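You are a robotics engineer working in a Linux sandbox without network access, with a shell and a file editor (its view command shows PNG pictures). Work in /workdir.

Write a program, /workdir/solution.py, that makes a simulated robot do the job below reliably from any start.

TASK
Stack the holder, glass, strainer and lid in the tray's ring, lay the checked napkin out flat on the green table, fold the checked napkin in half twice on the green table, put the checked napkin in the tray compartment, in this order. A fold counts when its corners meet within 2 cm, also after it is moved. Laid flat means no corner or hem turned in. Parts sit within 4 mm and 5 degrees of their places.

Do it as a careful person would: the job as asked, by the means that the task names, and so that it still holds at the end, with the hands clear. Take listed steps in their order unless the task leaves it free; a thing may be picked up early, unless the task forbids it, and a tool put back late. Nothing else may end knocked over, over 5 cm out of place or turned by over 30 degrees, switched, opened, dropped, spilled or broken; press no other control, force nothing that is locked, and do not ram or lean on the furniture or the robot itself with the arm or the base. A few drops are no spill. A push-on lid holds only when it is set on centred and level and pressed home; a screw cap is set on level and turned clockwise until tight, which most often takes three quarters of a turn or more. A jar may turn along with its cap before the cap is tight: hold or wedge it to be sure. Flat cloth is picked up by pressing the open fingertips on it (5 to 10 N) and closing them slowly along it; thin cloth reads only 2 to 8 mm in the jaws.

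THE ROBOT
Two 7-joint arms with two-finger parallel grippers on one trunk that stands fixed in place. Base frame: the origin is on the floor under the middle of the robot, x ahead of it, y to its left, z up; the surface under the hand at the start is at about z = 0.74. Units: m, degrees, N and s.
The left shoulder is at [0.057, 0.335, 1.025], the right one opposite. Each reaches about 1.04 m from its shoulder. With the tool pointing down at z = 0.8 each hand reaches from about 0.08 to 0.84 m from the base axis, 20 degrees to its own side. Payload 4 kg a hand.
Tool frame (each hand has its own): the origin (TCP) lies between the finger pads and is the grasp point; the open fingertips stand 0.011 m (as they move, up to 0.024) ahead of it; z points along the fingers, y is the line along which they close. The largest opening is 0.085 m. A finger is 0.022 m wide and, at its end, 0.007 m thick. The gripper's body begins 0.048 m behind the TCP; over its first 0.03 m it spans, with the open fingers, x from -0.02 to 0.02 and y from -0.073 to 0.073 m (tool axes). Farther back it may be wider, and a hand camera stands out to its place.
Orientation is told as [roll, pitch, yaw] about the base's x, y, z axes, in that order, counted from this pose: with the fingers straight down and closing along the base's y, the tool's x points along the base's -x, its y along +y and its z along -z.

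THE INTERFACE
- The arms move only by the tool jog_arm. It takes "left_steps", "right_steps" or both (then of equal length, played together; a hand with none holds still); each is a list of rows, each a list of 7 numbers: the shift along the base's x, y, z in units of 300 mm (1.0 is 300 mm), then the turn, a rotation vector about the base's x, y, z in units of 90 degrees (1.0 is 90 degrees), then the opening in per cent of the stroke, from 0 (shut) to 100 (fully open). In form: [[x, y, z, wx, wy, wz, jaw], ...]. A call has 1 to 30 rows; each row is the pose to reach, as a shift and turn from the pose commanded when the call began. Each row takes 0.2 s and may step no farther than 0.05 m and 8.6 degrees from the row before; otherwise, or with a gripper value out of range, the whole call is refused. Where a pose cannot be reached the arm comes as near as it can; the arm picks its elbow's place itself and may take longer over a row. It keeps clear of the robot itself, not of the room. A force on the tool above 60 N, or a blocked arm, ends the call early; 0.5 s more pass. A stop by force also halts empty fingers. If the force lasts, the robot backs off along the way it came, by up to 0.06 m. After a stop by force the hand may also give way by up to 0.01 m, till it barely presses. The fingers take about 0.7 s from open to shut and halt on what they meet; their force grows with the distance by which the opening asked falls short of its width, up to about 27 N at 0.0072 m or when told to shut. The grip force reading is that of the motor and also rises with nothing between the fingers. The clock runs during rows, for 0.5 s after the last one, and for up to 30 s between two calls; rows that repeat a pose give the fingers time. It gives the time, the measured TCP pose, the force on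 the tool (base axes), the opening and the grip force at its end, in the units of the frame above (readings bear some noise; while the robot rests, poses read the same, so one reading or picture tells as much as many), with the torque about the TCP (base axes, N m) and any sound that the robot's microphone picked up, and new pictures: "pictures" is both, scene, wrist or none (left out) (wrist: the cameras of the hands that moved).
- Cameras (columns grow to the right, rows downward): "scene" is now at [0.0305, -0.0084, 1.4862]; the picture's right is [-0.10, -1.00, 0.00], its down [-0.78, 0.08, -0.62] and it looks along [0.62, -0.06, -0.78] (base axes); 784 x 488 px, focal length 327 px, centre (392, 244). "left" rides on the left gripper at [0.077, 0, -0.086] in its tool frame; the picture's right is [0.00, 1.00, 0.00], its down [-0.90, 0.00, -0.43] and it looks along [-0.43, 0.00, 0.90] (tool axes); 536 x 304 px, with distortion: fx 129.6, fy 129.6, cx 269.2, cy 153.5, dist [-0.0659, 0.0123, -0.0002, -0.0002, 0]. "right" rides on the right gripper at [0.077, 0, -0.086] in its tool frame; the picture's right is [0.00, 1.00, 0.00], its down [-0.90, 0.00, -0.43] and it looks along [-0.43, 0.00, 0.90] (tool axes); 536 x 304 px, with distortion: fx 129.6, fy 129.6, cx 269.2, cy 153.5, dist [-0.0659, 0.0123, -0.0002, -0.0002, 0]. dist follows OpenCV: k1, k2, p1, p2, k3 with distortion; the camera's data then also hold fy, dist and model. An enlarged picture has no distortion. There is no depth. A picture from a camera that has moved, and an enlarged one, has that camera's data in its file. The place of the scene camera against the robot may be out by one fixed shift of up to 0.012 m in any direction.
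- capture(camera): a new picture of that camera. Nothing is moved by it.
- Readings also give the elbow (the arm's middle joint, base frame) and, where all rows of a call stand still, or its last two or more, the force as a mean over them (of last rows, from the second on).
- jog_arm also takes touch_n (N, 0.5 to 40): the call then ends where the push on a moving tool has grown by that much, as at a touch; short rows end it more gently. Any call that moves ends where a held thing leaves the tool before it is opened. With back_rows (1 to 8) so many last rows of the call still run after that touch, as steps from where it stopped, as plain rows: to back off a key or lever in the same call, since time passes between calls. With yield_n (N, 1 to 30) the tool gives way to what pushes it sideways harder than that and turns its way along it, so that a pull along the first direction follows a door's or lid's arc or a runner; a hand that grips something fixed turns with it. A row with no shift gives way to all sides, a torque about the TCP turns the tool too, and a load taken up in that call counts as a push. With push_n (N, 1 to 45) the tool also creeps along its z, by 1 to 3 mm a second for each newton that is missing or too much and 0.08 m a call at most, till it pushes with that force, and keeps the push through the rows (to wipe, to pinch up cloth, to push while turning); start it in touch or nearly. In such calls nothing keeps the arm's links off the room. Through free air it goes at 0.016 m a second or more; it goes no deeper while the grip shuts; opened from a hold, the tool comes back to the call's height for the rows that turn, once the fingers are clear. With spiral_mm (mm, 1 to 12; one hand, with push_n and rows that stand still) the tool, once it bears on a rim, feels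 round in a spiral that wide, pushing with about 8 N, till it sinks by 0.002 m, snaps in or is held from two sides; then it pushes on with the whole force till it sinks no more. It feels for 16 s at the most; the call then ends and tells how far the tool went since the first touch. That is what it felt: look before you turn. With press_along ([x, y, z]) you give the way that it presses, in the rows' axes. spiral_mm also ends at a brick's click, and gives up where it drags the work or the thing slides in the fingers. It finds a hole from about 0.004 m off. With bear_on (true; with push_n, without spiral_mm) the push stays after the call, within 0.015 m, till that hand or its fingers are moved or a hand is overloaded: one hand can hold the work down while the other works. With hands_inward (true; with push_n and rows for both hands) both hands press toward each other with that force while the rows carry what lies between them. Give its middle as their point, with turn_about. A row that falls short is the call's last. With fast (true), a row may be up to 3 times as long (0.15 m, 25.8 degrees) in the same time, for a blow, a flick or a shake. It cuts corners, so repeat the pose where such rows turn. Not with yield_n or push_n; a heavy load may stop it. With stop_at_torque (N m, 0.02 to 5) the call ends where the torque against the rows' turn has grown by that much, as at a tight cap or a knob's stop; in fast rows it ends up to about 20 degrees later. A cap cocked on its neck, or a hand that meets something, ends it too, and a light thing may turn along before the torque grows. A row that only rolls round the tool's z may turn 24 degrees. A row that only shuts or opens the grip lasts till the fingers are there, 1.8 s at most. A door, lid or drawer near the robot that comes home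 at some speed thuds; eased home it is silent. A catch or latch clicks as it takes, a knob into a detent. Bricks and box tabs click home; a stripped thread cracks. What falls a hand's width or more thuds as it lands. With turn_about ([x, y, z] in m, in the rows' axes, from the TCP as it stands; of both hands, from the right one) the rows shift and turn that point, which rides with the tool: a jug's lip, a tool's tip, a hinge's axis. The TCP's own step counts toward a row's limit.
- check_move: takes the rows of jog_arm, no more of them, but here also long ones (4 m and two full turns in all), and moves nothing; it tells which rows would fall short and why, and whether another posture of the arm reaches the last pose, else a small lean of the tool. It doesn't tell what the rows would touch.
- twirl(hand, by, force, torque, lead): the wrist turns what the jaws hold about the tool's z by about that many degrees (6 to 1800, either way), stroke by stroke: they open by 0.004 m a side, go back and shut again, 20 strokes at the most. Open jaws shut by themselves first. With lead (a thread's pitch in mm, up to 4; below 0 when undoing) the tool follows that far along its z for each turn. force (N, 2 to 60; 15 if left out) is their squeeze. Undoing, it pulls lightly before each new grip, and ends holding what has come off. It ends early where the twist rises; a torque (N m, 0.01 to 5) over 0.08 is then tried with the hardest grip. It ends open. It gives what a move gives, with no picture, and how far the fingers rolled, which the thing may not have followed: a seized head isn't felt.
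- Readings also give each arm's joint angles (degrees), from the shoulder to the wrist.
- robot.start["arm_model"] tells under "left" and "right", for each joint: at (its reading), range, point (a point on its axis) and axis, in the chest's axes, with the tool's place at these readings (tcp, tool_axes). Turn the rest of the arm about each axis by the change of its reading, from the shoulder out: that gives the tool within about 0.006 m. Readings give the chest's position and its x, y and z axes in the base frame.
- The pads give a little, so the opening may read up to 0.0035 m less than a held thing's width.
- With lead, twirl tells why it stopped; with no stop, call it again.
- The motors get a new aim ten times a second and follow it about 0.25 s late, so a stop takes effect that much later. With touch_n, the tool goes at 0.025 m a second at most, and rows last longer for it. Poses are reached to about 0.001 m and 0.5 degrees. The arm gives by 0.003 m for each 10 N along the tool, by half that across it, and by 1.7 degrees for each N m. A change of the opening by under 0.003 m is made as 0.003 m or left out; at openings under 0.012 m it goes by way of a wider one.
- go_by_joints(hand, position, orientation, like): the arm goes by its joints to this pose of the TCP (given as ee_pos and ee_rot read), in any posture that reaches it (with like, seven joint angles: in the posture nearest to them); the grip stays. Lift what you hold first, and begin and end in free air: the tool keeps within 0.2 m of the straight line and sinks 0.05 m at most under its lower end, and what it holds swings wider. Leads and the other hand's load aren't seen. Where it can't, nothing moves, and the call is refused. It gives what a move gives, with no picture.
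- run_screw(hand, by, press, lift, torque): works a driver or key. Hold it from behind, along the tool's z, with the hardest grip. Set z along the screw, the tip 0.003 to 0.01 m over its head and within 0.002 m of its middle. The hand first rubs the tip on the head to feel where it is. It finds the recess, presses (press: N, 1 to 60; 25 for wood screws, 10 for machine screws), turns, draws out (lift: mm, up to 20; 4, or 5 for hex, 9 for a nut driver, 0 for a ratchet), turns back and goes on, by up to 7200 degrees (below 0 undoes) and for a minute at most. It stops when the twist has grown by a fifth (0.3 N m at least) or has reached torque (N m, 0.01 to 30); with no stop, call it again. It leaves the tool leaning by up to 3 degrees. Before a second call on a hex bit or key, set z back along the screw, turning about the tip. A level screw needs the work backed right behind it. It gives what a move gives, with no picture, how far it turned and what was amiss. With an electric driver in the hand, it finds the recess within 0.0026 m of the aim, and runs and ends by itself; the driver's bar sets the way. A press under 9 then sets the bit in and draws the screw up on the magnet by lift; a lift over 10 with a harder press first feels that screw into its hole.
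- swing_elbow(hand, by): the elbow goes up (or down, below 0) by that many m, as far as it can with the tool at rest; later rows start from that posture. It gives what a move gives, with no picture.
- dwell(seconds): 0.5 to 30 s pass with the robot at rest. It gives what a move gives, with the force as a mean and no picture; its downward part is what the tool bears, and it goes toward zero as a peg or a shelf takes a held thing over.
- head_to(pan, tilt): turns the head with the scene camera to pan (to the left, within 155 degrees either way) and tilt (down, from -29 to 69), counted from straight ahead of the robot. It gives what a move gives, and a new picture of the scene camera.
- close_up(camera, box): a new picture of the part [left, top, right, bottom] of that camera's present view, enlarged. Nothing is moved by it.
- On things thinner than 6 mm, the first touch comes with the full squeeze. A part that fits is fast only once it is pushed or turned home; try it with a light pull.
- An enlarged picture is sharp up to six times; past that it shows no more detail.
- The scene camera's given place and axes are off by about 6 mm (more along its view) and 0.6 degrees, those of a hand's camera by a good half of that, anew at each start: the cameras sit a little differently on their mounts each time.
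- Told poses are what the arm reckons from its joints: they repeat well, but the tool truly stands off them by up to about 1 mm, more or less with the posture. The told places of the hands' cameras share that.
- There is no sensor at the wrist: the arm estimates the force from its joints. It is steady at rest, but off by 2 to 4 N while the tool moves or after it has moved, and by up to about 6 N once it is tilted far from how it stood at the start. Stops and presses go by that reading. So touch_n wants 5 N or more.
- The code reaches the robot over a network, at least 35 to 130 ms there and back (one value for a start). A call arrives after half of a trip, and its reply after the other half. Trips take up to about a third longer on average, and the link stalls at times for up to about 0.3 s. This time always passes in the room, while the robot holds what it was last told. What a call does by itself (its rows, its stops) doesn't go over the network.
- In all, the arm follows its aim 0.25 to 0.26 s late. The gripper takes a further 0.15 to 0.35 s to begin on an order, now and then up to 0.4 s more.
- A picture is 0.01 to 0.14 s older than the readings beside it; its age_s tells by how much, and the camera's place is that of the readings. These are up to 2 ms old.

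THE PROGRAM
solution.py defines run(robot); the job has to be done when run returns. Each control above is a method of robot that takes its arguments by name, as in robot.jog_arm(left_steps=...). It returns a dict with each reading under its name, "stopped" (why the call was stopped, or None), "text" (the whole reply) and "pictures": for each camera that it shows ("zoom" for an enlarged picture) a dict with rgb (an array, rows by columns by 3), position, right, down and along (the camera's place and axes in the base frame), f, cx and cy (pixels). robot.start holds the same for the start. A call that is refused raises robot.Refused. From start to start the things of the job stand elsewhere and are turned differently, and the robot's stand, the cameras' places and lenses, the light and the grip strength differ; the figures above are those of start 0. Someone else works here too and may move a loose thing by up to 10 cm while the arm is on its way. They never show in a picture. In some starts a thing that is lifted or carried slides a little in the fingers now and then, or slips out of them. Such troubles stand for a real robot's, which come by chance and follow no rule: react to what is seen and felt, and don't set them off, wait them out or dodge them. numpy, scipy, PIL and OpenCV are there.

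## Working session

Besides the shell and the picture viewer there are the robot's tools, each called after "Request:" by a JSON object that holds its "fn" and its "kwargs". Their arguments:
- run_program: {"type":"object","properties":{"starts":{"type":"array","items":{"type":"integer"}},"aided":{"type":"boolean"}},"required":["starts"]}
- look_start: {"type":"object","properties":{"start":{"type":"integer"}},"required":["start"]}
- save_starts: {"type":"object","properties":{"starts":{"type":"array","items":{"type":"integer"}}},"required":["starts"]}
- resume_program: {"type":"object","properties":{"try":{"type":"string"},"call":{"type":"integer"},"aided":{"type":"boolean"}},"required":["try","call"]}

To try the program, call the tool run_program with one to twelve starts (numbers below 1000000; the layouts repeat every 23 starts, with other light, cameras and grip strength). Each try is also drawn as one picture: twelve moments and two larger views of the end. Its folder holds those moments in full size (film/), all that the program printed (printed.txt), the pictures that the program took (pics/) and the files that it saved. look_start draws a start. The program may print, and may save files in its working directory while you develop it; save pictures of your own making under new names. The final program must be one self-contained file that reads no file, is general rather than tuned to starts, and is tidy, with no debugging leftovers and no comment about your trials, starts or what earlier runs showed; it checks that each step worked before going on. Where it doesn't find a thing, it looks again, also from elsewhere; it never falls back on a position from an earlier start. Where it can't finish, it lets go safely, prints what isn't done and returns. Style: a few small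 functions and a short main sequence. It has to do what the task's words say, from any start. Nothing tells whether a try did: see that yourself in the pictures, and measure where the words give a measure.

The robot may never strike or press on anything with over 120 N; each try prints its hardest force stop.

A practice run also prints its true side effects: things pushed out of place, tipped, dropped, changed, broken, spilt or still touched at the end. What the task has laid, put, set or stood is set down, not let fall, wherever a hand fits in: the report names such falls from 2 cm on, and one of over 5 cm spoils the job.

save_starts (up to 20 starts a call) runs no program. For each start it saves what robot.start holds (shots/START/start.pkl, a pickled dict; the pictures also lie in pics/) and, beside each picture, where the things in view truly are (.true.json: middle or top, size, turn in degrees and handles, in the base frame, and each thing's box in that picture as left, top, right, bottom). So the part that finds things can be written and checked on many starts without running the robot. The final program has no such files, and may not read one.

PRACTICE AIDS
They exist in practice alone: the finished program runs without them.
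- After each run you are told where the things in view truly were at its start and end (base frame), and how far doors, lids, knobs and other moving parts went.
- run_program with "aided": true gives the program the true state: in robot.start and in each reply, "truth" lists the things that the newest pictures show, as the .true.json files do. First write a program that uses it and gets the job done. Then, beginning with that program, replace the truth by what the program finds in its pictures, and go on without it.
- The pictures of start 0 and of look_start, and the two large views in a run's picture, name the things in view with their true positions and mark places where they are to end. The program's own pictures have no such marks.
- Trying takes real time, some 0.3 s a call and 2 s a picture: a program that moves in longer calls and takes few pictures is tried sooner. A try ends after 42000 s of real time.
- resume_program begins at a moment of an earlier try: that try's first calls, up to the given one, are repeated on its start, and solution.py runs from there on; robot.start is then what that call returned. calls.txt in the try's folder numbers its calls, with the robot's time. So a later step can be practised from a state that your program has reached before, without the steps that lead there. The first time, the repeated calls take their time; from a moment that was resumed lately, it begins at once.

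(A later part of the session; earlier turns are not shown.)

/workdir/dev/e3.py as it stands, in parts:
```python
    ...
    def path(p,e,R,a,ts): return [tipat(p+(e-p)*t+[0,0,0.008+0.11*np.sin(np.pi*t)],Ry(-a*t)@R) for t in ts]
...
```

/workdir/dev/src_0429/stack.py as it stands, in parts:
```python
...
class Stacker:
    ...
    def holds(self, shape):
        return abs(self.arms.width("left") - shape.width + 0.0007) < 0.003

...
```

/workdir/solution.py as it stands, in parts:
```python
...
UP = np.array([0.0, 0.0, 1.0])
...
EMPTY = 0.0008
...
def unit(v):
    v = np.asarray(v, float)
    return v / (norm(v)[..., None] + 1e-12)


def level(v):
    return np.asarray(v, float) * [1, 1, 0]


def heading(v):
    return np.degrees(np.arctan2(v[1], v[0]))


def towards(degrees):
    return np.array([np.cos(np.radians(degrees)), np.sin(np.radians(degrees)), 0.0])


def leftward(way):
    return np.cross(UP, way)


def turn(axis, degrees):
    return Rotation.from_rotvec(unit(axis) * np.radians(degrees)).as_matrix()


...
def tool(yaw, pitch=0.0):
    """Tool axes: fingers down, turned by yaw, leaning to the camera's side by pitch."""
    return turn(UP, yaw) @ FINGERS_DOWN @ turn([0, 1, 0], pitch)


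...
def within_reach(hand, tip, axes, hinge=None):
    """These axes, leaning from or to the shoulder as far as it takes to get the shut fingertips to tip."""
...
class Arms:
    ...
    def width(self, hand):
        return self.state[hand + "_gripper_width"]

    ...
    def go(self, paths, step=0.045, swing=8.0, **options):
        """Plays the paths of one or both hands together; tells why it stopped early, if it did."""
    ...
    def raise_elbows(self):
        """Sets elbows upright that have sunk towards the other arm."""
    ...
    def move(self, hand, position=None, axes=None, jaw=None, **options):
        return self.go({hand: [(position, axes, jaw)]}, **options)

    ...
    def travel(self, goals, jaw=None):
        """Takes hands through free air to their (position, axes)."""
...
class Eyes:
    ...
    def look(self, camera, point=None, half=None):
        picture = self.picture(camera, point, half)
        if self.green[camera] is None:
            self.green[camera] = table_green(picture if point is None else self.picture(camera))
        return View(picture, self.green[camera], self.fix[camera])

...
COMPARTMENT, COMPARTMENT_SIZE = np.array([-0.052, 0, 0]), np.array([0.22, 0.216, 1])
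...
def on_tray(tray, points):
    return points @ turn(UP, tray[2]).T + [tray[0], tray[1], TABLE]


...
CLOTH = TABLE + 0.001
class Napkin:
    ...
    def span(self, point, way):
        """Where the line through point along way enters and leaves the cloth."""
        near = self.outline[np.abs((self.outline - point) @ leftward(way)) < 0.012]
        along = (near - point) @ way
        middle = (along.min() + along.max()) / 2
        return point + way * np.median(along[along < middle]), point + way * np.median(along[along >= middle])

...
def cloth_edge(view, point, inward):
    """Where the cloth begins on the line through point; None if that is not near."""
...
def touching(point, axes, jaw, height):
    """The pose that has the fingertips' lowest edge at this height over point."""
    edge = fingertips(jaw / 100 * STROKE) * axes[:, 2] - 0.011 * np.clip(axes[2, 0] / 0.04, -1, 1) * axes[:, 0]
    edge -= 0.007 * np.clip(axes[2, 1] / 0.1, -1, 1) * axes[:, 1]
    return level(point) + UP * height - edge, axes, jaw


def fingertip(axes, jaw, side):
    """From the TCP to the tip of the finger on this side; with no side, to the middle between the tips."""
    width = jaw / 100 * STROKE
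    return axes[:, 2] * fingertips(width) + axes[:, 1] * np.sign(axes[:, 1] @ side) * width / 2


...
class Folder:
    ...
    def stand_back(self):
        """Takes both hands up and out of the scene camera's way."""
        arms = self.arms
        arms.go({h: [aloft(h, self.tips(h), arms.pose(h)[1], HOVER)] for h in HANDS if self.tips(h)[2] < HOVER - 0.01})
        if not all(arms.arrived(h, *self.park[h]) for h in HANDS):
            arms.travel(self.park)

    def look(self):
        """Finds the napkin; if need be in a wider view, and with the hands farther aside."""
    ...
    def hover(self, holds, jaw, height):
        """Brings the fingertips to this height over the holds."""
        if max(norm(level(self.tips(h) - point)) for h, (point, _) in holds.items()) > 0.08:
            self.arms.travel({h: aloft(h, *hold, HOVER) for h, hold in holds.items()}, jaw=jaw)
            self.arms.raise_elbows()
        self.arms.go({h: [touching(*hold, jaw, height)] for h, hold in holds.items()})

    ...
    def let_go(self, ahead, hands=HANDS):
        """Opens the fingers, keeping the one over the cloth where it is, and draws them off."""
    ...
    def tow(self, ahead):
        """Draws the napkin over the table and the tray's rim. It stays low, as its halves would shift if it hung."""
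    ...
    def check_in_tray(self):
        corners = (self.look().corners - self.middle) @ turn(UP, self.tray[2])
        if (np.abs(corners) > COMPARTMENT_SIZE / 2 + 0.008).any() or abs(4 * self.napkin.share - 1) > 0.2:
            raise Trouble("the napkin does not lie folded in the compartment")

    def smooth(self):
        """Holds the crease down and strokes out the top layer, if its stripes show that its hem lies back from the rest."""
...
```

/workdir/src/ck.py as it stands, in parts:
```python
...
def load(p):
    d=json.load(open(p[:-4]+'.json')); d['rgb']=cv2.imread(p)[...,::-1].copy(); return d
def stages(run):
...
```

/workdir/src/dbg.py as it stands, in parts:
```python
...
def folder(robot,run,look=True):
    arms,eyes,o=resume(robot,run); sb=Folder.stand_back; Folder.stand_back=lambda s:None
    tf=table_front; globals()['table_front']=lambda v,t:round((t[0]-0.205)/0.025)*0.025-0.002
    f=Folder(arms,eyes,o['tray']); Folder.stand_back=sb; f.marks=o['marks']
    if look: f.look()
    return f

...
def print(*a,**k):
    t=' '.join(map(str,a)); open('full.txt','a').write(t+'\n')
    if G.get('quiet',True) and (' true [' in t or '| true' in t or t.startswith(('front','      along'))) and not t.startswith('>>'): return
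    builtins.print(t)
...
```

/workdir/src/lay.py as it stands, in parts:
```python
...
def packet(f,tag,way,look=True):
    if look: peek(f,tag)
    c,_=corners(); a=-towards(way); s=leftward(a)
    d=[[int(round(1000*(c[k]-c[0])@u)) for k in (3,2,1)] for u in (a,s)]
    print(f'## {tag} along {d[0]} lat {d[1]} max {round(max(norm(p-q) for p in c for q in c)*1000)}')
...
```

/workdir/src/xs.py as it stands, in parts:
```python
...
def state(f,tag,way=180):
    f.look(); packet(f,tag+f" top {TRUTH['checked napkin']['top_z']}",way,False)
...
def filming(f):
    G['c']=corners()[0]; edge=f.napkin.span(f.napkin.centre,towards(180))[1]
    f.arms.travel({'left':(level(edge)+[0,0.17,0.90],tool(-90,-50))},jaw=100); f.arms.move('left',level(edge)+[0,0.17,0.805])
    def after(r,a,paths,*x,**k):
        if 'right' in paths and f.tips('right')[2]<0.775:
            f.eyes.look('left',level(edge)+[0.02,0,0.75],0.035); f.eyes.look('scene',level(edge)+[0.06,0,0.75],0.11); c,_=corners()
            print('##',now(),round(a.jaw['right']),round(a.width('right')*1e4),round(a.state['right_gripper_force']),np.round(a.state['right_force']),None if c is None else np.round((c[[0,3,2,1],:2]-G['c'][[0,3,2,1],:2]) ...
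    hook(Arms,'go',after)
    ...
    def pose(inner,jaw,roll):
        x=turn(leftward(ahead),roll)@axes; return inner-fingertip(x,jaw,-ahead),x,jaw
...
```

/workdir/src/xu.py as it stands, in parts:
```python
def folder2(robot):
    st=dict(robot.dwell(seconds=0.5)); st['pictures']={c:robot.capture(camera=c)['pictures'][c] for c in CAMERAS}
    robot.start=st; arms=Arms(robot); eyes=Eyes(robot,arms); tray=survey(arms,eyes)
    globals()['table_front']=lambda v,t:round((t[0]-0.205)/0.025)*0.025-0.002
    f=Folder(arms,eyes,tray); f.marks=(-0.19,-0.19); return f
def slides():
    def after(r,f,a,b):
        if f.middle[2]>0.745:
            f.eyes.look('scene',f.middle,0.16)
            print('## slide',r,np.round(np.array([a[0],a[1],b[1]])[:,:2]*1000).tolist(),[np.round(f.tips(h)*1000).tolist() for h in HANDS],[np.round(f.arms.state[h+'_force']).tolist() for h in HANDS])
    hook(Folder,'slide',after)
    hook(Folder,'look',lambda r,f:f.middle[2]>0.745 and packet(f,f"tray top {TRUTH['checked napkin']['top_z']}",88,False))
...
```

View /tmp/b.png

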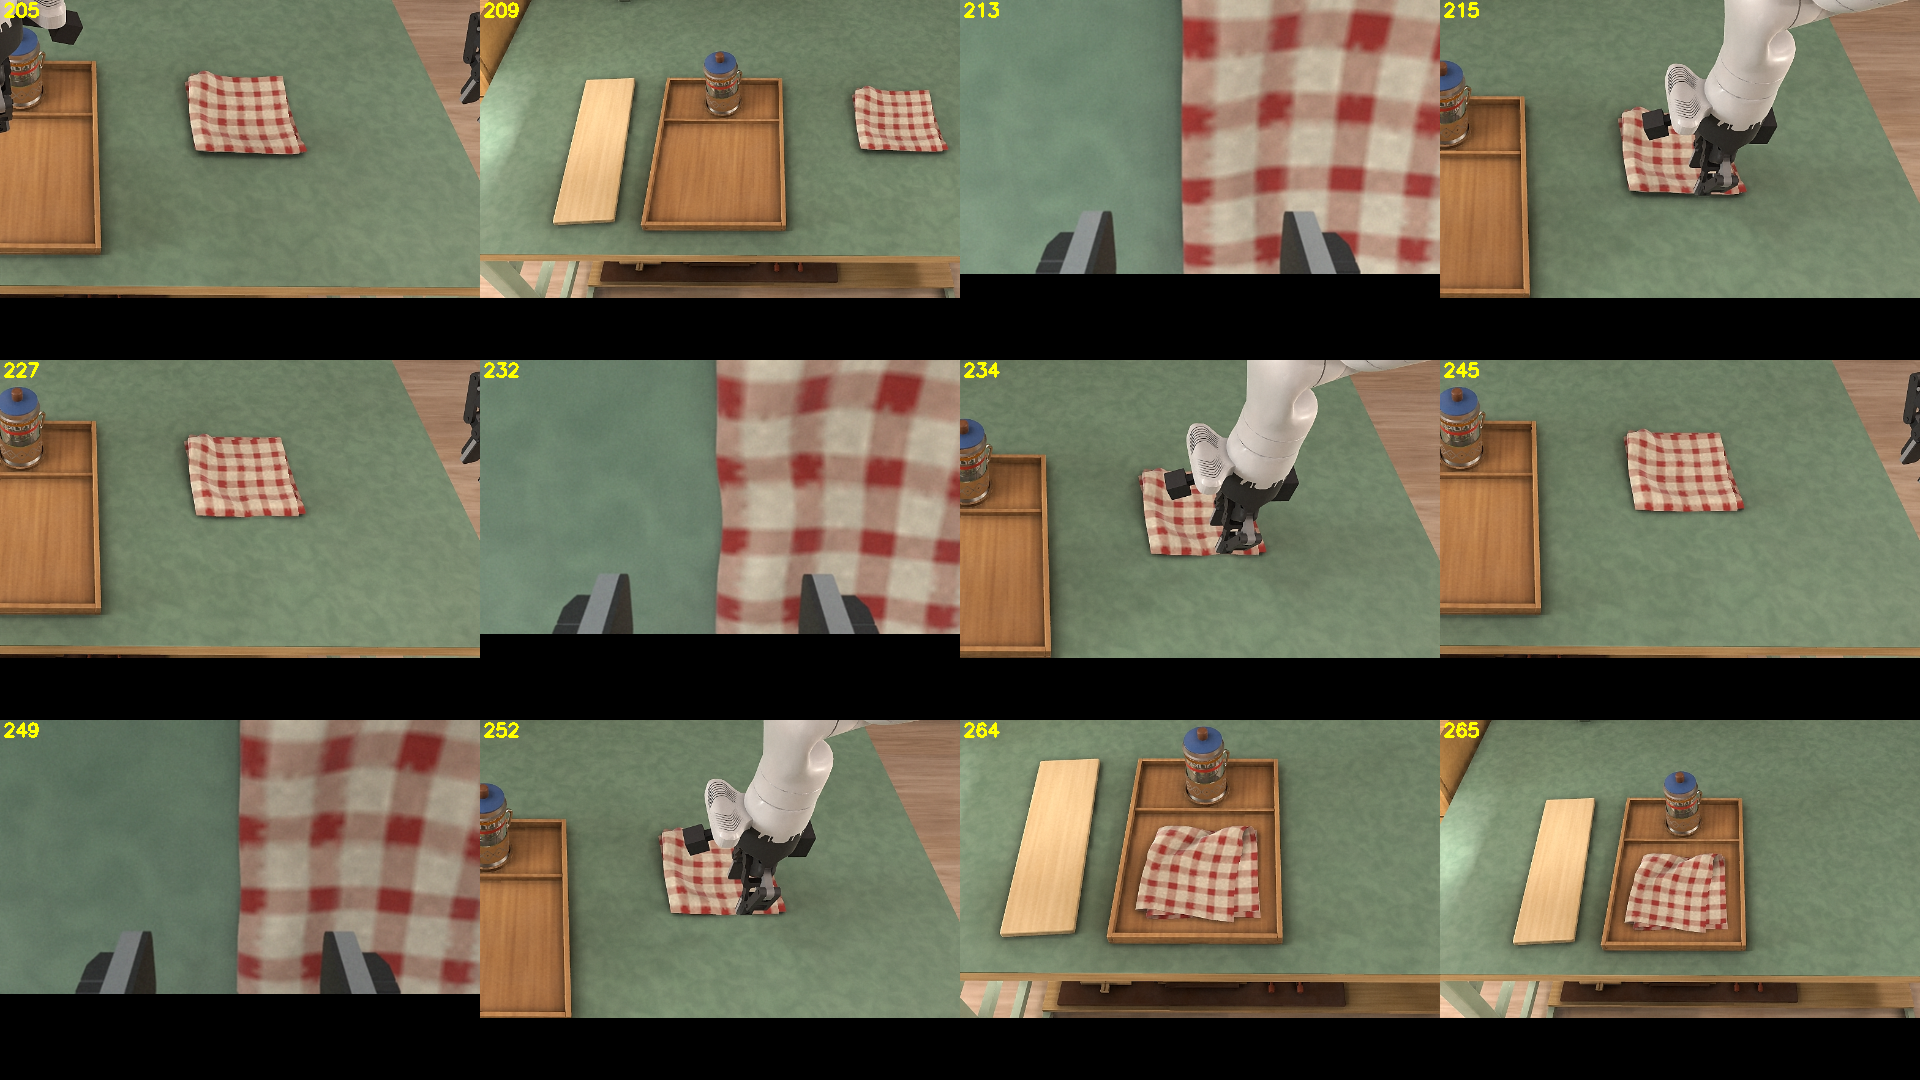

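```bash
cd /workdir/src; cat > rt.py <<'E'
"""Sequence of wrist pictures (L/R) and napkin states in unaided runs."""
import sys,glob,json,os,numpy as np
for run in sorted(glob.glob('/workdir/runs/'+sys.argv[1]+'*')):
    ps=sorted(glob.glob(run+'/pics/*_zoom.json'),key=lambda p:int(os.path.basename(p).split('_')[0])); s=''
    for p in ps:
        d=json.load(open(p)); s+='.' if d['position'][2]>1.4 else 'w'
    print(run[-3:],s[-48:])
E
python3 rt.py 129; python3 rt.py 126; python3 rt.py 121; python3 rt.py 103; cat xu.py; cat xs.py | head -44; sed -n 165,186p ../runs/129_start440/calls.txt | tr '\n' ';'
```

```text
438 w..w.w.w..w..w.w.w..w..w........www...ww...w....
439 w.w..w..w........www..ww......ww......ww...w....
440 w.w..w..w.w.w..w..w........www..ww...w..w..w....
441 .w..w.w.w..w.w..w........www..ww......ww...w....
442 .w..w.w.w..w..w.w.w..w..w........www..ww...w....
443 ..w.w.w..w..w.w.w..w.w..w........www..ww...w....
444 ..w.w.w..w.w..w.w.w..w..w........www..ww...w....
445 w..w.w.w..w..w.w.w..w..w........www...ww...w....
446 .w..w.w.w..w..w.w.w..w..w........www..ww...w....
447 .w..w.w.w..w..w.w.w..w..w........www..ww...w....
448 .w..w.w.w..w..w.w.w..w..w........www..ww...w....
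449 .w..w.w.w..w..w.w.w..w..w........www..ww...w....
415 w..w.w.w..w..w.w.w..w..w........www...ww...w....
416 .w..w.w.w..w..w.w.w..w..w........www..ww...w....
417 w.w.w..w..w.w.w.w.w..w..w........www..ww...w....
418 ..w.w.w..w..w.w.w..w..w........www..ww...w......
419 .w..w.w.w..w..w.w.w..w..w........www..ww...w....
420 w..w..w.w.w..w..w........www..ww......ww...w....
421 .w..w.w.w..w..w.w.w..w..w........www..ww...w....
422 ....ww......ww......ww......ww......ww...w......
423 .w..w.w.w..w..w.w.w..w..w........www..ww...w....
424 ..w.w.w..w..w.w.w..w..w........www..ww...w......
425 .w..w.w.w..w..w.w.w..w..w........www..ww...w....
460 ..w.w.w..w..w.w.w.w..w..w........www..ww...w....
426 .w..w.w.w..w..w.w.w..w..w........www..ww...w....
427 ..w.w.w..w..w.w.w..w.w..w........www..ww...w....
428 .w..w.w.w..w..w.w.w..w..w........www..ww...w....
429 .w.w.w..w.w.w...w.w..w..w........www..ww...w....
430 w..w.w.w..w..w.w.w..w..w........www...ww...w....
431 .www..ww......ww......ww......ww......ww...w....
432 ......ww......ww......ww......ww......ww...w....
433 .w..w.w.w..w..w.w.w..w..w........www..ww...w....
434 .w..w.w.w..w..w.w.w..w..w........www..ww...w....
435 ..w.w.w..w..w.w.w..w.w..w........www..ww...w....
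436 .w..w.w.w..w..w.w.w..w..w........www..ww...w....
437 ..w.w.w..w..w.w.w.w..w..w........www..ww...w....
391 ..w.w..w..w.w.w.w.w..w..w........www..ww...w....
392 w..w.w.w..w..w.w.w..w..w........www...ww...w....
393 .w..w.w.w..w..w.w.w..w..w........www..ww...w....
394 .w..w.w.w..w..w.w.w..w..w........www..ww...w....
395 .w..w.w.w..w..w.w.w..w..w........www..ww...w....
396 .w..w.w.w..w..w.w.w..w..w........www..ww...w....
397 ..w.w.w..w..w.w.w..w.w..w........www..ww...w....
398 .w..w.w.w..w..w.w.w..w..w........www..ww...w....
399 w..w.w.w..w..w.w.w..w..w........www...ww...w....
400 .w..w.w.w..w..w.w.w..w..w........www..ww...w....
401 .w..w.w.w..w..w.w.w..w..w........www..ww...w....
402 .w..w.w.w..w..w.w.w..w..w........www..ww...w....
def folder2(robot):
    st=dict(robot.dwell(seconds=0.5)); st['pictures']={c:robot.capture(camera=c)['pictures'][c] for c in CAMERAS}
    robot.start=st; arms=Arms(robot); eyes=Eyes(robot,arms); tray=survey(arms,eyes)
    globals()['table_front']=lambda v,t:round((t[0]-0.205)/0.025)*0.025-0.002
    f=Folder(arms,eyes,tray); f.marks=(-0.19,-0.19); return f
def slides():
    def after(r,f,a,b):
        if f.middle[2]>0.745:
            f.eyes.look('scene',f.middle,0.16)
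            print('## slide',r,np.round(np.array([a[0],a[1],b[1]])[:,:2]*1000).tolist(),[np.round(f.tips(h)*1000).tolist() for h in HANDS],[np.round(f.arms.state[h+'_force']).tolist() for h in HANDS])
    hook(Folder,'slide',after)
    hook(Folder,'look',lambda r,f:f.middle[2]>0.745 and packet(f,f"tray top {TRUTH['checked napkin']['top_z']}",88,False))
def dev(robot):
    G['loud']=1; f=folder2(robot); slides()
    f.park['left']=np.array([0.45,f.tray[1]+0.38,1.0]),tool(-255); f.middle=on_tray(f.tray,COMPARTMENT+0.012*UP); f.smooth()
def dev(robot):
    G['loud']=1; f=folder2(robot); slides(); tracer(); f.look(); rel('fold_once'); print('fold_once done')
    hook(Folder,'gather',lambda r,f,holds,*a,**k:print('## pinch',r,[(f.arms.width(h),f.arms.state[h+'_gripper_force']) for h in holds]))
    try: f.fold_again()
    finally: packet(f,f"fold2 top {round(TRUTH['checked napkin']['top_z']*1000-740)}",180,False)
    f.put_away()
def frame(f,tag,cam=False):
    f.eyes.look('scene',level(f.tips('left'))+[0.03,-0.05,0.76],0.16); c,_=corners()
    way=yaw_of(f.arms.pose('left')[1])-90; a=-towards(way); s=leftward(a); t=f.tips('left')
    if c is None: return print('##',tag,'unseen')
    print(f"## {tag} tip {np.round(t*1000).astype(int).tolist()} way {wrap(way):.0f} c0 {[int(round(1000*(c[0]-t)@u)) for u in (a,s)]} along {[int(round(1000*(c[k]-c[0])@a)) for k in (3,2,1)]} lat {[int(round(1000*(c[k]-c[0])@s)) for k in (3,2,1)]} z {np.round((c[[0,3,2,1],2]-TABLE)*1000).astype(int).tolist()}")
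def staged(f,every=3):
    fo=f.arms.follow
    def follow(paths,step):
        p=paths['left']; frame(f,'t0')
        for k in range(0,len(p),every): fo({'left':p[k:k+every]},step); frame(f,f't{k+every}')
        return True
    f.arms.follow=follow
def finish(f):
    f.middle=on_tray(f.tray,COMPARTMENT+0.012*UP); f.park['left']=f.middle+[-0.05,0.3,0.22],tool(-255); f.look(); packet(f,'final',85,False)
    c,_=corners(); print('## top',TRUTH['checked napkin']['top_z'],'box',np.round((f.napkin.corners-f.middle)[:,:2]*1000).astype(int).tolist())
def state(f,tag,way=180):
    f.look(); packet(f,tag+f" top {TRUTH['checked napkin']['top_z']}",way,False)
def pat(f,a,b,jaw=0,force=6,slide=None):
    c=f.napkin.corners; p=c[0]+a*unit(c[3]-c[0])+b*unit(c[1]-c[0])
    holds={'left':(p,within_reach('left',p+0.04*UP,tool(-90),towards(180)))}
    pressing=f.press_on(holds,jaw,force); f.arms.go({'left':[()]*3},**pressing)
    if slide is not None: f.arms.go({'left':[(f.arms.pose('left')[0]+slide,)]},step=0.006,**pressing)
def towing_old(start, ahead, end):
    """Points on a smooth way from start to end, each with the heading of a napkin that trails behind it."""
    t = np.linspace(0, 1, 200)[:, None]
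    lead = min(0.1, (end[1] - start[1]) / 3)
    out, bend = start + lead * ahead, np.array([end[0] - lead / 2, start[1] + lead, 0])
    points = level((1 - t) ** 3 * start + 3 * t * (1 - t) ** 2 * out + 3 * t ** 2 * (1 - t) * bend + t ** 3 * end)
    way = [(points[0], heading(ahead))]
    for before, point in zip(points, points[1:]):
        ahead = unit(point - before + TRAIL * ahead)
        if norm(point - way[-1][0]) > 0.016:
            way.append((point, heading(ahead)))
    return way + [(points[-1], heading(ahead))]


def filming(f):
    G['c']=corners()[0]; edge=f.napkin.span(f.napkin.centre,towards(180))[1]
    f.arms.travel({'left':(level(edge)+[0,0.17,0.90],tool(-90,-50))},jaw=100); f.arms.move('left',level(edge)+[0,0.17,0.805])
    def after(r,a,paths,*x,**k):
        if 'right' in paths and f.tips('right')[2]<0.775:
            f.eyes.look('left',level(edge)+[0.02,0,0.75],0.035); f.eyes.look('scene',level(edge)+[0.06,0,0.75],0.11); c,_=corners()
            print('##',now(),round(a.jaw['right']),round(a.width('right')*1e4),round(a.state['right_gripper_force']),np.round(a.state['right_force']),None if c is None else np.round((c[[0,3,2,1],:2]-G['c'][[0,3,2,1],:2])*1000).astype(int).T.tolist())
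    hook(Arms,'go',after)
165 229.2 s close_up;166 231.2 s jog_arm;167 232.9 s jog_arm;168 234.4 s jog_arm;169 240.2 s jog_arm;170 241.1 s jog_arm;171 242.8 s jog_arm;172 247.6 s jog_arm;173 249.9 s jog_arm;174 251.4 s jog_arm;175 254.2 s jog_arm;176 254.3 s close_up;177 256.8 s jog_arm;178 258.3 s swing_elbow;179 258.4 s close_up;180 263.4 s jog_arm;181 264.2 s jog_arm;182 265.3 s jog_arm;183 265.4 s close_up;184 266.8 s jog_arm;185 266.9 s close_up;186 267.9 s jog_arm;
```

```bash
cd /workdir/src; grep -h -B1 -A3 "pinch True \[([0-9.]*, [-0-9.]*, [-0-9.]*)\] drift" ../runs/1[012]*/full.txt | grep -E "pinch True \[\([^)]*\)\] |scooped" | paste - - | sed -E 's/.*True \[\(([0-9.]+), ([0-9.]+).*c1-c0 (\[[^]]*\]).*max ([0-9]+)/\1 \2 \3 \4/' | sort | tr '\n' ';' | cut -c1-2500; echo; grep -n "def folder\b" -A14 dbg.py; tail -25 dbg.py; cat mk.sh
cat > xv.py <<'E'
def gather2(self,holds,pressing,stages,still):
    arms=self.arms; h='right'; axes=holds[h][1]
    for stage in stages:
        tip=arms.pose(h)[0]+fingertip(arms.pose(h)[1],arms.jaw[h],still); path=[]
        for k,(jaw,roll,back) in enumerate(stage):
            rolled=turn(-leftward(still),roll)@axes
            path.append((tip+back/1000*still+0.001*level(axes[:,0])*(k%2==0)-fingertip(rolled,jaw,still),rolled,jaw))
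        with suppress(Slipped): arms.go({h:path},**pressing)
    with suppress(Slipped): arms.go({h:[(arms.pose(h)[0]+0.003*UP,),(None,None,0)]})
def scoop4(f,ahead,outside,stages,along=0,force=8):
    corners=f.napkin.corners
    ahead=max(-leftward(unit(np.roll(corners,-1,0)-corners)),key=lambda o:o@ahead)
    edge,axes=f.napkin.span(f.napkin.centre-along/1000*leftward(ahead),ahead)[1],tool(heading(ahead)+90)
    axes=within_reach('right',edge+0.04*UP,axes,ahead); f.hover({'right':(edge,axes)},50,0.81)
    edge=cloth_edge(f.eyes.look('right',edge,0.05),edge,-ahead)
    rolled=turn(leftward(ahead),stages[0][0][1])@axes
    f.hover({'right':(edge+outside/1000*ahead,rolled)},stages[0][0][0],0.785); off=max(0,f.arms.state['right_force'][2])
    f.arms.go({'right':[touching(edge+outside/1000*ahead,rolled,stages[0][0][0],CLOTH+0.003)]},step=0.021)
    gather2(f,{'right':(edge,axes)},dict(push_n=force+off,press_along=[0,0,-1]),stages,-ahead); return ahead
END=[[(18,6,0)]*2,[(10,0,0)]*2]
BASE=dict(outside=5,stages=[[(42,6,0)]*3+[(34,7.2,0),(26,9,0)]]+END)
V={'back8':dict(outside=5,stages=[[(42,6,0)]*3+[(34,7.2,0),(26,9,0)],[(26,9,2),(26,9,4),(26,9,6),(26,9,8)]]+END),
   'roll':dict(outside=5,stages=[[(42,9,0)]*3+[(34,11,0),(26,14,0)],[(18,14,0)]*2,[(10,5,0)]*2]),
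   'along':dict(BASE,along=30)}
def dev(robot):
    import glob
    G['loud']=1; bed=round(robot.dwell(seconds=0.5)['time_s']); f=folder2(robot); f.arms.jaw.update(left=30,right=30); slides()
    done=''.join(open(p).read() for p in glob.glob('/workdir/runs/1[3-9]*/printed.txt'))
    k=next(k for k in V if f'VARIANT {k} {bed} ' not in done); print('## VARIANT',k,bed,'.')
    f.park['left']=np.array([0.45,f.tray[1]+0.38,1.0]),tool(-255); f.stand_back(); f.arms.raise_elbows(); state(f,'before')
    for v in FIRST+[V[k]]:
        if FILM and v is V[k]: filming(f)
        ahead=scoop4(f,towards(180),**v); print('## held',f.arms.width('right'),f.arms.state['right_gripper_force']); packet(f,'scooped',180)
        if f.arms.width('right')>EMPTY: break
        f.let_go(np.zeros(3),['right']); state(f,'missed')
    else: return
    if FILM: f.arms.move('left',f.arms.pose('left')[0]+0.12*UP); f.arms.travel({'left':f.park['left']})
    f.tow(ahead); f.middle=on_tray(f.tray,COMPARTMENT+0.012*UP); f.check_in_tray(); f.smooth()
FIRST=[BASE]; FILM=True
E
./mk.sh $(cat ALL) dbg.py lay.py xs.py xu.py xv.py; python3 -c "import ast;ast.parse(open('../solution.py').read())"
```

```text
0.002 15.3 [-29, -14, 4] 33;0.002 20.1 [-4, 3, 5] 17;0.0023 23.5 [-14, 0, 5] 19;0.0024 20.2 [-13, -6, 3] 15;0.0024 41.7 [1, 2, 3] 15;0.0026 39.0 [2, -7, 4] 8;0.0027 29.1 [4, 6, 4] 13;0.0027 31.4 [3, -1, 6] 12;0.0027 39.3 [8, 2, 7] 12;0.0027 41.6 [1, -3, 7] 8;0.0028 20.1 [-16, 4, 3] 18;0.0028 30.5 [1, 8, 5] 10;0.0028 37.7 [6, 1, 2] 6;0.0028 45.0 [5, 9, 4] 11;0.0029 29.2 [-3, -3, 5] 8;0.0029 30.4 [4, 0, 5] 7;0.0029 36.7 [2, 0, 4] 5;0.0029 36.8 [-5, 5, 5] 11;0.0029 40.1 [7, 9, 4] 17;0.0031 24.0 [7, 3, 5] 14;0.0031 26.8 [2, 6, 4] 15;0.0032 19.2 [-11, -5, 5] 13;0.0032 25.0 [4, 1, 6] 9;0.0032 25.1 [1, -4, 7] 8;0.0032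 29.5 [5, -1, 7] 12;0.0032 6.0 [-9, -5, 5] 16;0.0033 19.1 [6, -1, 6] 9;0.0033 24.0 [-6, -3, 5] 12;0.0035 15.6 [1, 4, 8] 9;0.0036 15.1 [6, 3, 5] 13;0.0048 4.5 [4, 1, 5] 14;0.0053 2.8 [8, 9, 5] 14;0.0053 34.7 [-3, -6, 0] 18;0.0065 4.0 [-1, 2, 9] 15;0.0085 6.0 [-8, -4, 5] 13;0.0088 15.9 [-13, 4, 3] 15;0.0088 3.4 [8, 7, 5] 14;0.0109 39.4 [0, -6, 5] 8;

115:def folder(robot,run,look=True):
116-    arms,eyes,o=resume(robot,run); sb=Folder.stand_back; Folder.stand_back=lambda s:None
117-    tf=table_front; globals()['table_front']=lambda v,t:round((t[0]-0.205)/0.025)*0.025-0.002
118-    f=Folder(arms,eyes,o['tray']); Folder.stand_back=sb; f.marks=o['marks']
119-    if look: f.look()
120-    return f
121-
122-import builtins
123-def print(*a,**k):
124-    t=' '.join(map(str,a)); open('full.txt','a').write(t+'\n')
125-    if G.get('quiet',True) and (' true [' in t or '| true' in t or t.startswith(('front','      along'))) and not t.startswith('>>'): return
126-    builtins.print(t)
127-def variant():
128-    import glob
129-    done=''.join(open(p).read() for p in glob.glob('/workdir/runs/0[3-9]*/printed.txt')+glob.glob('/workdir/runs/[1-9]*/printed.txt'))
    arms,eyes,o=resume(robot,run); sb=Folder.stand_back; Folder.stand_back=lambda s:None
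    tf=table_front; globals()['table_front']=lambda v,t:round((t[0]-0.205)/0.025)*0.025-0.002
    f=Folder(arms,eyes,o['tray']); Folder.stand_back=sb; f.marks=o['marks']
    if look: f.look()
    return f

import builtins
def print(*a,**k):
    t=' '.join(map(str,a)); open('full.txt','a').write(t+'\n')
    if G.get('quiet',True) and (' true [' in t or '| true' in t or t.startswith(('front','      along'))) and not t.startswith('>>'): return
    builtins.print(t)
def variant():
    import glob
    done=''.join(open(p).read() for p in glob.glob('/workdir/runs/0[3-9]*/printed.txt')+glob.glob('/workdir/runs/[1-9]*/printed.txt'))
    for k,v in V.items():
        if f'VARIANT {k} ' not in done: print('VARIANT',k,v); return v
    raise Trouble('no variant left')
def stage(f,tag,wrist=False):
    peek(f,tag); c,_=corners(); L,R=f.tips('left'),f.tips('right'); w=unit(level(R-L)); n=leftward(w)
    if c is None: return
    d=lambda a,b:np.round(np.array([(c[a]-c[b])@w,(c[a]-c[b])@n,c[a][2]-c[b][2]])*1000).astype(int).tolist()
    lean=[[round(float(np.degrees(np.arcsin(f.arms.pose(h)[1][:,2]@u)))) for u in (w,n)] for h in HANDS]
    print(f">> {tag}: c3-c0 {d(3,0)} c2-c1 {d(2,1)} back {np.round((L-c)@n*1000).astype(int).tolist()} z {np.round((c[:,2]-TABLE)*1000).astype(int).tolist()} lean {lean}")
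    if wrist:
        for h in HANDS: f.eyes.look(h)
#!/bin/sh
cd /workdir/src; cat "$@" > ../solution.py; python3 -c "import ast;ast.parse(open('/workdir/solution.py').read())"
```

Request:
{"fn": "resume_program", "kwargs": {"try": "129_start440", "call": 176, "aided": true}}

```text
start 440: the program ran to its end; ended at 317 s after 49 calls; force stops 0; side effects: none; picture: runs/130_start440/film.png
truly, at the start (base frame, m): glass holder middle [0.725, 0.345, 0.781], turned -28.0 degrees; tea glass middle [0.616, 0.324, 0.795], turned -86.0 degrees; tea strainer middle [0.533, 0.319, 0.783], turned -86.0 degrees; strainer lid middle [0.447, 0.345, 0.766], turned 120.0 degrees; checked napkin middle [0.639, -0.208, 0.752], its own corners [[0.576, -0.089, 0.74], [0.441, -0.213, 0.741], [0.714, -0.323, 0.741], [0.837, -0.195, 0.741]], 56% lying open; green table top [0.715, 0.01, 0.74], turned -90.0 degrees; tray compartment top [0.528, 0.095, 0.746], turned -90.0 degrees; tea tray middle [0.58, 0.095, 0.75], turned -90.0 degrees; narrow board middle [0.588, 0.322, 0.746], turned -86.0 degrees
truly, at the end (base frame, m): glass holder middle [0.7, 0.086, 0.775], turned -39.0 degrees; tea glass middle [0.69, 0.094, 0.801], turned -86.0 degrees; tea strainer middle [0.691, 0.095, 0.824], turned -87.0 degrees; strainer lid middle [0.692, 0.094, 0.863], turned 116.0 degrees; checked napkin middle [0.532, 0.094, 0.752], its own corners [[0.456, 0.023, 0.747], [0.458, 0.022, 0.755], [0.461, 0.023, 0.749], [0.45, 0.022, 0.747]], 24% lying open; green table top [0.715, 0.01, 0.74], turned -90.0 degrees; tray compartment top [0.528, 0.095, 0.746], turned -90.0 degrees; narrow board middle [0.588, 0.322, 0.746], turned -86.0 degrees
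truly, parts that move: shoe brush drawer slides from 0 (shut) to 192 (open) mm: 0 at the start, 0 to 0 on the way, 0 at the end
## VARIANT back8 255 .
## before top 0.761 along [1, -1, 1] lat [-6, 0, -7] max 9
## held 0.0109 21.7
## scooped along [2, -1, -2] lat [-5, 2, -5] max 8
## tray top 0.776 along [1, 0, -9] lat [-6, 6, 1] max 13
## slide True [[500.0, 166.0], [488.0, 51.0], [486.0, 34.0]] [[499.0, 155.0, 752.0], [488.0, 48.0, 750.0]] [[1.0, -1.0, 3.0], [0.0, 4.0, 4.0]]
## tray top 0.775 along [1, 0, 1] lat [-6, 5, 2] max 11
```

```bash
cd /workdir; ls -d runs/13*; cut -c1-200 runs/130_start440/full.txt | grep -v "look true\|  seen" | head -30; stat -c '%y' runs/130_start440/printed.txt; tail -52 runs/130_start440/calls.txt | tr '\n' ';' | cut -c1-1300
```

```text
runs/130_start440
259.0 tray [ 0.5802  0.0936 -0.0616] {'scene': [-10.7, 5.4, -11.8, 5.6, 6.0, 5.6], 'left': [-1.1, -3.6, -4.3, 1.7, -2.2, -5.6], 'right': [-1.8, -2.3, -4.7, 4.6, -0.3, -1.4]} [0.58, 0.095, 0.75]
front 0.373 left -0.024630422850076217
## VARIANT back8 255 .
265.8   elbow right [ 0.27 -0.27  1.39] [ 0.25 -0.31  1.4 ]
## before top 0.761 along [1, -1, 1] lat [-6, 0, -7] max 9
## held 0.0109 21.7
282.3 scooped true [[0.727, -0.317, 0.741], [0.725, -0.322, 0.745], [0.726, -0.315, 0.744], [0.729, -0.322, 0.741]] sides [7. 7. 8. 5.] diag [4. 6.] top 0.76 open 0.25
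## scooped along [2, -1, -2] lat [-5, 2, -5] max 8
## tray top 0.776 along [1, 0, -9] lat [-6, 6, 1] max 13
304.4   elbow right [ 0.18 -0.07  1.33] [ 0.21 -0.14  1.36]
## slide True [[500.0, 166.0], [488.0, 51.0], [486.0, 34.0]] [[499.0, 155.0, 752.0], [488.0, 48.0, 750.0]] [[1.0, -1.0, 3.0], [0.0, 4.0, 4.0]]
## tray top 0.775 along [1, 0, 1] lat [-6, 5, 2] max 11
real 522.0114679336548
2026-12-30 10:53:38.975635006 +0000
174 251.4 s jog_arm;175 254.2 s jog_arm;176 254.3 s close_up;177 255.4 s dwell;178 256.4 s dwell;179 256.5 s capture;180 256.6 s capture;181 256.7 s capture;182 256.8 s close_up;183 257.2 s close_up;184 259.0 s jog_arm;185 259.1 s close_up;186 259.5 s close_up;187 259.8 s close_up;188 259.8 s close_up;189 261.2 s jog_arm;190 262.5 s jog_arm;191 262.6 s close_up;192 265.8 s jog_arm;193 267.2 s swing_elbow;194 267.3 s close_up;195 271.9 s jog_arm;196 272.7 s jog_arm;197 273.9 s jog_arm;198 274.0 s close_up;199 274.1 s close_up;200 275.4 s jog_arm;201 276.4 s jog_arm;202 278.0 s jog_arm;203 279.4 s jog_arm;204 280.9 s jog_arm;205 282.3 s jog_arm;206 282.4 s close_up;207 283.7 s jog_arm;208 285.6 s jog_arm;209 292.2 s jog_arm;210 293.2 s jog_arm;211 294.8 s jog_arm;212 296.2 s jog_arm;213 300.5 s jog_arm;214 300.6 s close_up;215 304.4 s jog_arm;216 306.2 s swing_elbow;217 308.1 s jog_arm;218 308.2 s close_up;219 309.2 s jog_arm;220 310.4 s jog_arm;221 311.4 s jog_arm;222 311.5 s close_up;223 313.6 s jog_arm;224 316.6 s jog_arm;225 316.7 s close_up;
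```

```bash
cd /workdir/src; for f in $(grep -l -E "pinch True \[\(0.00(2|23|24), [-0-9.]*, [-0-9.]*\)\] drift" ../runs/1[012]*/full.txt); do echo $f $(grep -E "pinch True \[\([^)]*\)\] drift" $f | cut -d' ' -f4 | tr '\n' ' ') $(grep -E ">> (put_away|scooped)" $f | sed 's/.*max/max/' | tr '\n' ' '); done; grep -n "def resume" -A12 dbg.py
python3 - <<'E'
s=open('xv.py').read()
s=s[:s.index("V={'back8'")]+'''BACK=[[(42,6,0)]*3+[(34,7.2,0),(26,9,0)],[(26,9,2),(26,9,4),(26,9,6),(26,9,8)]]+END
EARLY=[[(34,7.2,0)]*3+[(34,7.2,2),(34,7.2,4),(34,7.2,6)],[(26,9,3),(26,9,3)]]+END
V={'back8':dict(outside=5,stages=BACK),
   'along30':dict(BASE,along=30),
   'early6':dict(outside=2,stages=EARLY),
   'roll':dict(outside=5,stages=[[(42,9,0)]*3+[(34,11,0),(26,14,0)],[(18,14,0)]*2,[(10,5,0)]*2])}
def dev(robot):
    import glob
    G['loud']=1; f=folder(robot,'130_start440',False); f.arms.jaw.update(left=30,right=30)
    done=''.join(open(p).read() for p in glob.glob('/workdir/runs/1[3-9]*/printed.txt'))
    k=next(k for k in V if f'VARIANT {k} 196 ' not in done); print('## VARIANT',k,196,'.')
    f.park['left']=np.array([0.45,f.tray[1]+0.38,1.0]),tool(-255); state(f,'before')
    ahead=scoop4(f,towards(180),**V[k]); print('## held',f.arms.width('right'),f.arms.state['right_gripper_force']); packet(f,'scooped',180)
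'''
open('xv.py','w').write(s)
E
./mk.sh $(cat ALL) dbg.py lay.py xs.py xu.py xv.py; ls ../runs/130_start440; sed -n 100,114p dbg.py
```

```text
../runs/102_start374/full.txt [(0.002, max 17 max 22
../runs/102_start387/full.txt [(0.0024, max 15 max 14
../runs/114_start412/full.txt [(0.0023, max 19 max 13
../runs/116_start411/full.txt [(0.0024, max 15 max 22
../runs/128_start431/full.txt [(0.002, max 16 max 33 max 45
102:def resume(robot,run):
103-    import glob
104-    o=pickle.load(open(glob.glob(f'/workdir/runs/{run}*/log.pkl')[0],'rb'))
105-    st=dict(robot.dwell(seconds=0.5)); st['pictures']={c:robot.capture(camera=c)['pictures'][c] for c in CAMERAS}
106-    robot.start=st; arms=Arms(robot); eyes=Eyes(robot,arms); eyes.fix=o['fix']; eyes.green=o['green']
107-    return arms,eyes,o
108-job=run
109-def run(robot):
110-    G['t0']=time.time(); robot=spy(robot); hooks()
111-    try: dev(robot)
112-    except Trouble as e: print('TROUBLE',e)
113-    finally: dump(); print('real',time.time()-G['t0'])
114-def dev(robot): job(robot)
calls.txt
film
film.png
full.txt
log.pkl
pics
printed.txt
solution.py
    hook(Folder,'press_on',lambda r,*a:r or print(now(),'MOVED'))
    for k in ('lay_flat','fold_once','fold_again','put_away'): hook(Folder,k,lambda r,f,k=k:(print(now(),'==',k,'done; real',round(time.time()-G['t0'])),k=='lay_flat' or rel(k)))
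def resume(robot,run):
    import glob
    o=pickle.load(open(glob.glob(f'/workdir/runs/{run}*/log.pkl')[0],'rb'))
    st=dict(robot.dwell(seconds=0.5)); st['pictures']={c:robot.capture(camera=c)['pictures'][c] for c in CAMERAS}
    robot.start=st; arms=Arms(robot); eyes=Eyes(robot,arms); eyes.fix=o['fix']; eyes.green=o['green']
    return arms,eyes,o
job=run
def run(robot):
    G['t0']=time.time(); robot=spy(robot); hooks()
    try: dev(robot)
    except Trouble as e: print('TROUBLE',e)
    finally: dump(); print('real',time.time()-G['t0'])
def dev(robot): job(robot)
```

Request:
{"fn": "resume_program", "kwargs": {"try": "129_start440", "call": 196, "aided": true}}

```text
start 440: the program ran to its end; ended at 305 s after 18 calls; force stops 0; side effects: tea napkin is still touched; picture: runs/131_start440/film.png
truly, at the start (base frame, m): glass holder middle [0.725, 0.345, 0.781], turned -28.0 degrees; tea glass middle [0.616, 0.324, 0.795], turned -86.0 degrees; tea strainer middle [0.533, 0.319, 0.783], turned -86.0 degrees; strainer lid middle [0.447, 0.345, 0.766], turned 120.0 degrees; checked napkin middle [0.639, -0.208, 0.752], its own corners [[0.576, -0.089, 0.74], [0.441, -0.213, 0.741], [0.714, -0.323, 0.741], [0.837, -0.195, 0.741]], 56% lying open; green table top [0.715, 0.01, 0.74], turned -90.0 degrees; tray compartment top [0.528, 0.095, 0.746], turned -90.0 degrees; tea tray middle [0.58, 0.095, 0.75], turned -90.0 degrees; narrow board middle [0.588, 0.322, 0.746], turned -86.0 degrees
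truly, at the end (base frame, m): glass holder middle [0.7, 0.086, 0.775], turned -39.0 degrees; tea glass middle [0.69, 0.094, 0.801], turned -86.0 degrees; tea strainer middle [0.691, 0.095, 0.824], turned -87.0 degrees; strainer lid middle [0.692, 0.094, 0.863], turned 116.0 degrees; checked napkin middle [0.657, -0.245, 0.743], its own corners [[0.733, -0.316, 0.741], [0.725, -0.324, 0.747], [0.732, -0.314, 0.744], [0.735, -0.321, 0.741]], 26% lying open; green table top [0.715, 0.01, 0.74], turned -90.0 degrees; tray compartment top [0.528, 0.095, 0.746], turned -90.0 degrees; narrow board middle [0.588, 0.322, 0.746], turned -86.0 degrees; tea tray middle [0.58, 0.095, 0.75], turned -90.0 degrees
## VARIANT back8 196 .
## before top 0.759 along [2, -1, -3] lat [-5, 2, -4] max 8
## held 0.0 4.2
## scooped along [2, -1, -8] lat [-5, 2, -8] max 13
```

Request:
{"fn": "resume_program", "kwargs": {"try": "129_start440", "call": 196, "aided": true}}

```text
start 440: the program ran to its end; ended at 304 s after 17 calls; force stops 0; side effects: tea napkin is still touched; picture: runs/132_start440/film.png
truly, at the start (base frame, m): glass holder middle [0.725, 0.345, 0.781], turned -28.0 degrees; tea glass middle [0.616, 0.324, 0.795], turned -86.0 degrees; tea strainer middle [0.533, 0.319, 0.783], turned -86.0 degrees; strainer lid middle [0.447, 0.345, 0.766], turned 120.0 degrees; checked napkin middle [0.639, -0.208, 0.752], its own corners [[0.576, -0.089, 0.74], [0.441, -0.213, 0.741], [0.714, -0.323, 0.741], [0.837, -0.195, 0.741]], 56% lying open; green table top [0.715, 0.01, 0.74], turned -90.0 degrees; tray compartment top [0.528, 0.095, 0.746], turned -90.0 degrees; tea tray middle [0.58, 0.095, 0.75], turned -90.0 degrees; narrow board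 middle [0.588, 0.322, 0.746], turned -86.0 degrees
truly, at the end (base frame, m): glass holder middle [0.7, 0.086, 0.775], turned -39.0 degrees; tea glass middle [0.69, 0.094, 0.801], turned -86.0 degrees; tea strainer middle [0.691, 0.095, 0.824], turned -87.0 degrees; strainer lid middle [0.692, 0.094, 0.863], turned 116.0 degrees; checked napkin middle [0.652, -0.245, 0.742], its own corners [[0.729, -0.317, 0.741], [0.725, -0.322, 0.746], [0.728, -0.315, 0.744], [0.731, -0.322, 0.741]], 26% lying open; green table top [0.715, 0.01, 0.74], turned -90.0 degrees; tray compartment top [0.528, 0.095, 0.746], turned -90.0 degrees; tea tray middle [0.58, 0.095, 0.75], turned -90.0 degrees; narrow board middle [0.588, 0.322, 0.746], turned -86.0 degrees
## VARIANT along30 196 .
## before top 0.759 along [2, -1, -3] lat [-5, 2, -4] max 8
## held 0.0 2.5
## scooped along [2, -1, -4] lat [-5, 2, -5] max 8
```

Request:
{"fn": "resume_program", "kwargs": {"try": "129_start440", "call": 196, "aided": true}}

```text
start 440: the program ran to its end; ended at 304 s after 18 calls; force stops 0; side effects: tea napkin is still touched; picture: runs/133_start440/film.png
truly, at the start (base frame, m): glass holder middle [0.725, 0.345, 0.781], turned -28.0 degrees; tea glass middle [0.616, 0.324, 0.795], turned -86.0 degrees; tea strainer middle [0.533, 0.319, 0.783], turned -86.0 degrees; strainer lid middle [0.447, 0.345, 0.766], turned 120.0 degrees; checked napkin middle [0.639, -0.208, 0.752], its own corners [[0.576, -0.089, 0.74], [0.441, -0.213, 0.741], [0.714, -0.323, 0.741], [0.837, -0.195, 0.741]], 56% lying open; green table top [0.715, 0.01, 0.74], turned -90.0 degrees; tray compartment top [0.528, 0.095, 0.746], turned -90.0 degrees; tea tray middle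 [0.58, 0.095, 0.75], turned -90.0 degrees; narrow board middle [0.588, 0.322, 0.746], turned -86.0 degrees
truly, at the end (base frame, m): glass holder middle [0.7, 0.086, 0.775], turned -39.0 degrees; tea glass middle [0.69, 0.094, 0.801], turned -86.0 degrees; tea strainer middle [0.691, 0.095, 0.824], turned -87.0 degrees; strainer lid middle [0.692, 0.094, 0.863], turned 116.0 degrees; checked napkin middle [0.657, -0.245, 0.743], its own corners [[0.733, -0.316, 0.741], [0.725, -0.325, 0.747], [0.732, -0.315, 0.744], [0.735, -0.321, 0.741]], 26% lying open; green table top [0.715, 0.01, 0.74], turned -90.0 degrees; tray compartment top [0.528, 0.095, 0.746], turned -90.0 degrees; narrow board middle [0.588, 0.322, 0.746], turned -86.0 degrees; tea tray middle [0.58, 0.095, 0.75], turned -90.0 degrees
## VARIANT early6 196 .
## before top 0.759 along [2, -1, -3] lat [-5, 2, -4] max 8
## held 0.0 3.4
## scooped along [2, -1, -8] lat [-5, 1, -9] max 13
```

Request:
{"fn": "resume_program", "kwargs": {"try": "129_start440", "call": 196, "aided": true}}

```text
start 440: the program ran to its end; ended at 304 s after 17 calls; force stops 0; side effects: tea napkin is still touched; picture: runs/134_start440/film.png
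truly, at the start (base frame, m): glass holder middle [0.725, 0.345, 0.781], turned -28.0 degrees; tea glass middle [0.616, 0.324, 0.795], turned -86.0 degrees; tea strainer middle [0.533, 0.319, 0.783], turned -86.0 degrees; strainer lid middle [0.447, 0.345, 0.766], turned 120.0 degrees; checked napkin middle [0.639, -0.208, 0.752], its own corners [[0.576, -0.089, 0.74], [0.441, -0.213, 0.741], [0.714, -0.323, 0.741], [0.837, -0.195, 0.741]], 56% lying open; green table top [0.715, 0.01, 0.74], turned -90.0 degrees; tray compartment top [0.528, 0.095, 0.746], turned -90.0 degrees; tea tray middle [0.58, 0.095, 0.75], turned -90.0 degrees; narrow board middle [0.588, 0.322, 0.746], turned -86.0 degrees
truly, at the end (base frame, m): glass holder middle [0.7, 0.086, 0.775], turned -39.0 degrees; tea glass middle [0.69, 0.094, 0.801], turned -86.0 degrees; tea strainer middle [0.691, 0.095, 0.824], turned -87.0 degrees; strainer lid middle [0.692, 0.094, 0.863], turned 116.0 degrees; checked napkin middle [0.651, -0.245, 0.742], its own corners [[0.728, -0.317, 0.741], [0.725, -0.321, 0.746], [0.727, -0.315, 0.744], [0.73, -0.322, 0.741]], 26% lying open; green table top [0.715, 0.01, 0.74], turned -90.0 degrees; tray compartment top [0.528, 0.095, 0.746], turned -90.0 degrees; narrow board middle [0.588, 0.322, 0.746], turned -86.0 degrees; tea tray middle [0.58, 0.095, 0.75], turned -90.0 degrees
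## VARIANT roll 196 .
## before top 0.759 along [2, -1, -3] lat [-5, 2, -4] max 8
## held 0.0 2.5
## scooped along [2, -1, -3] lat [-5, 2, -4] max 8
```

```bash
cd /workdir; cp src/old/solution_129.py solution.py
```

```text
(no output)
```

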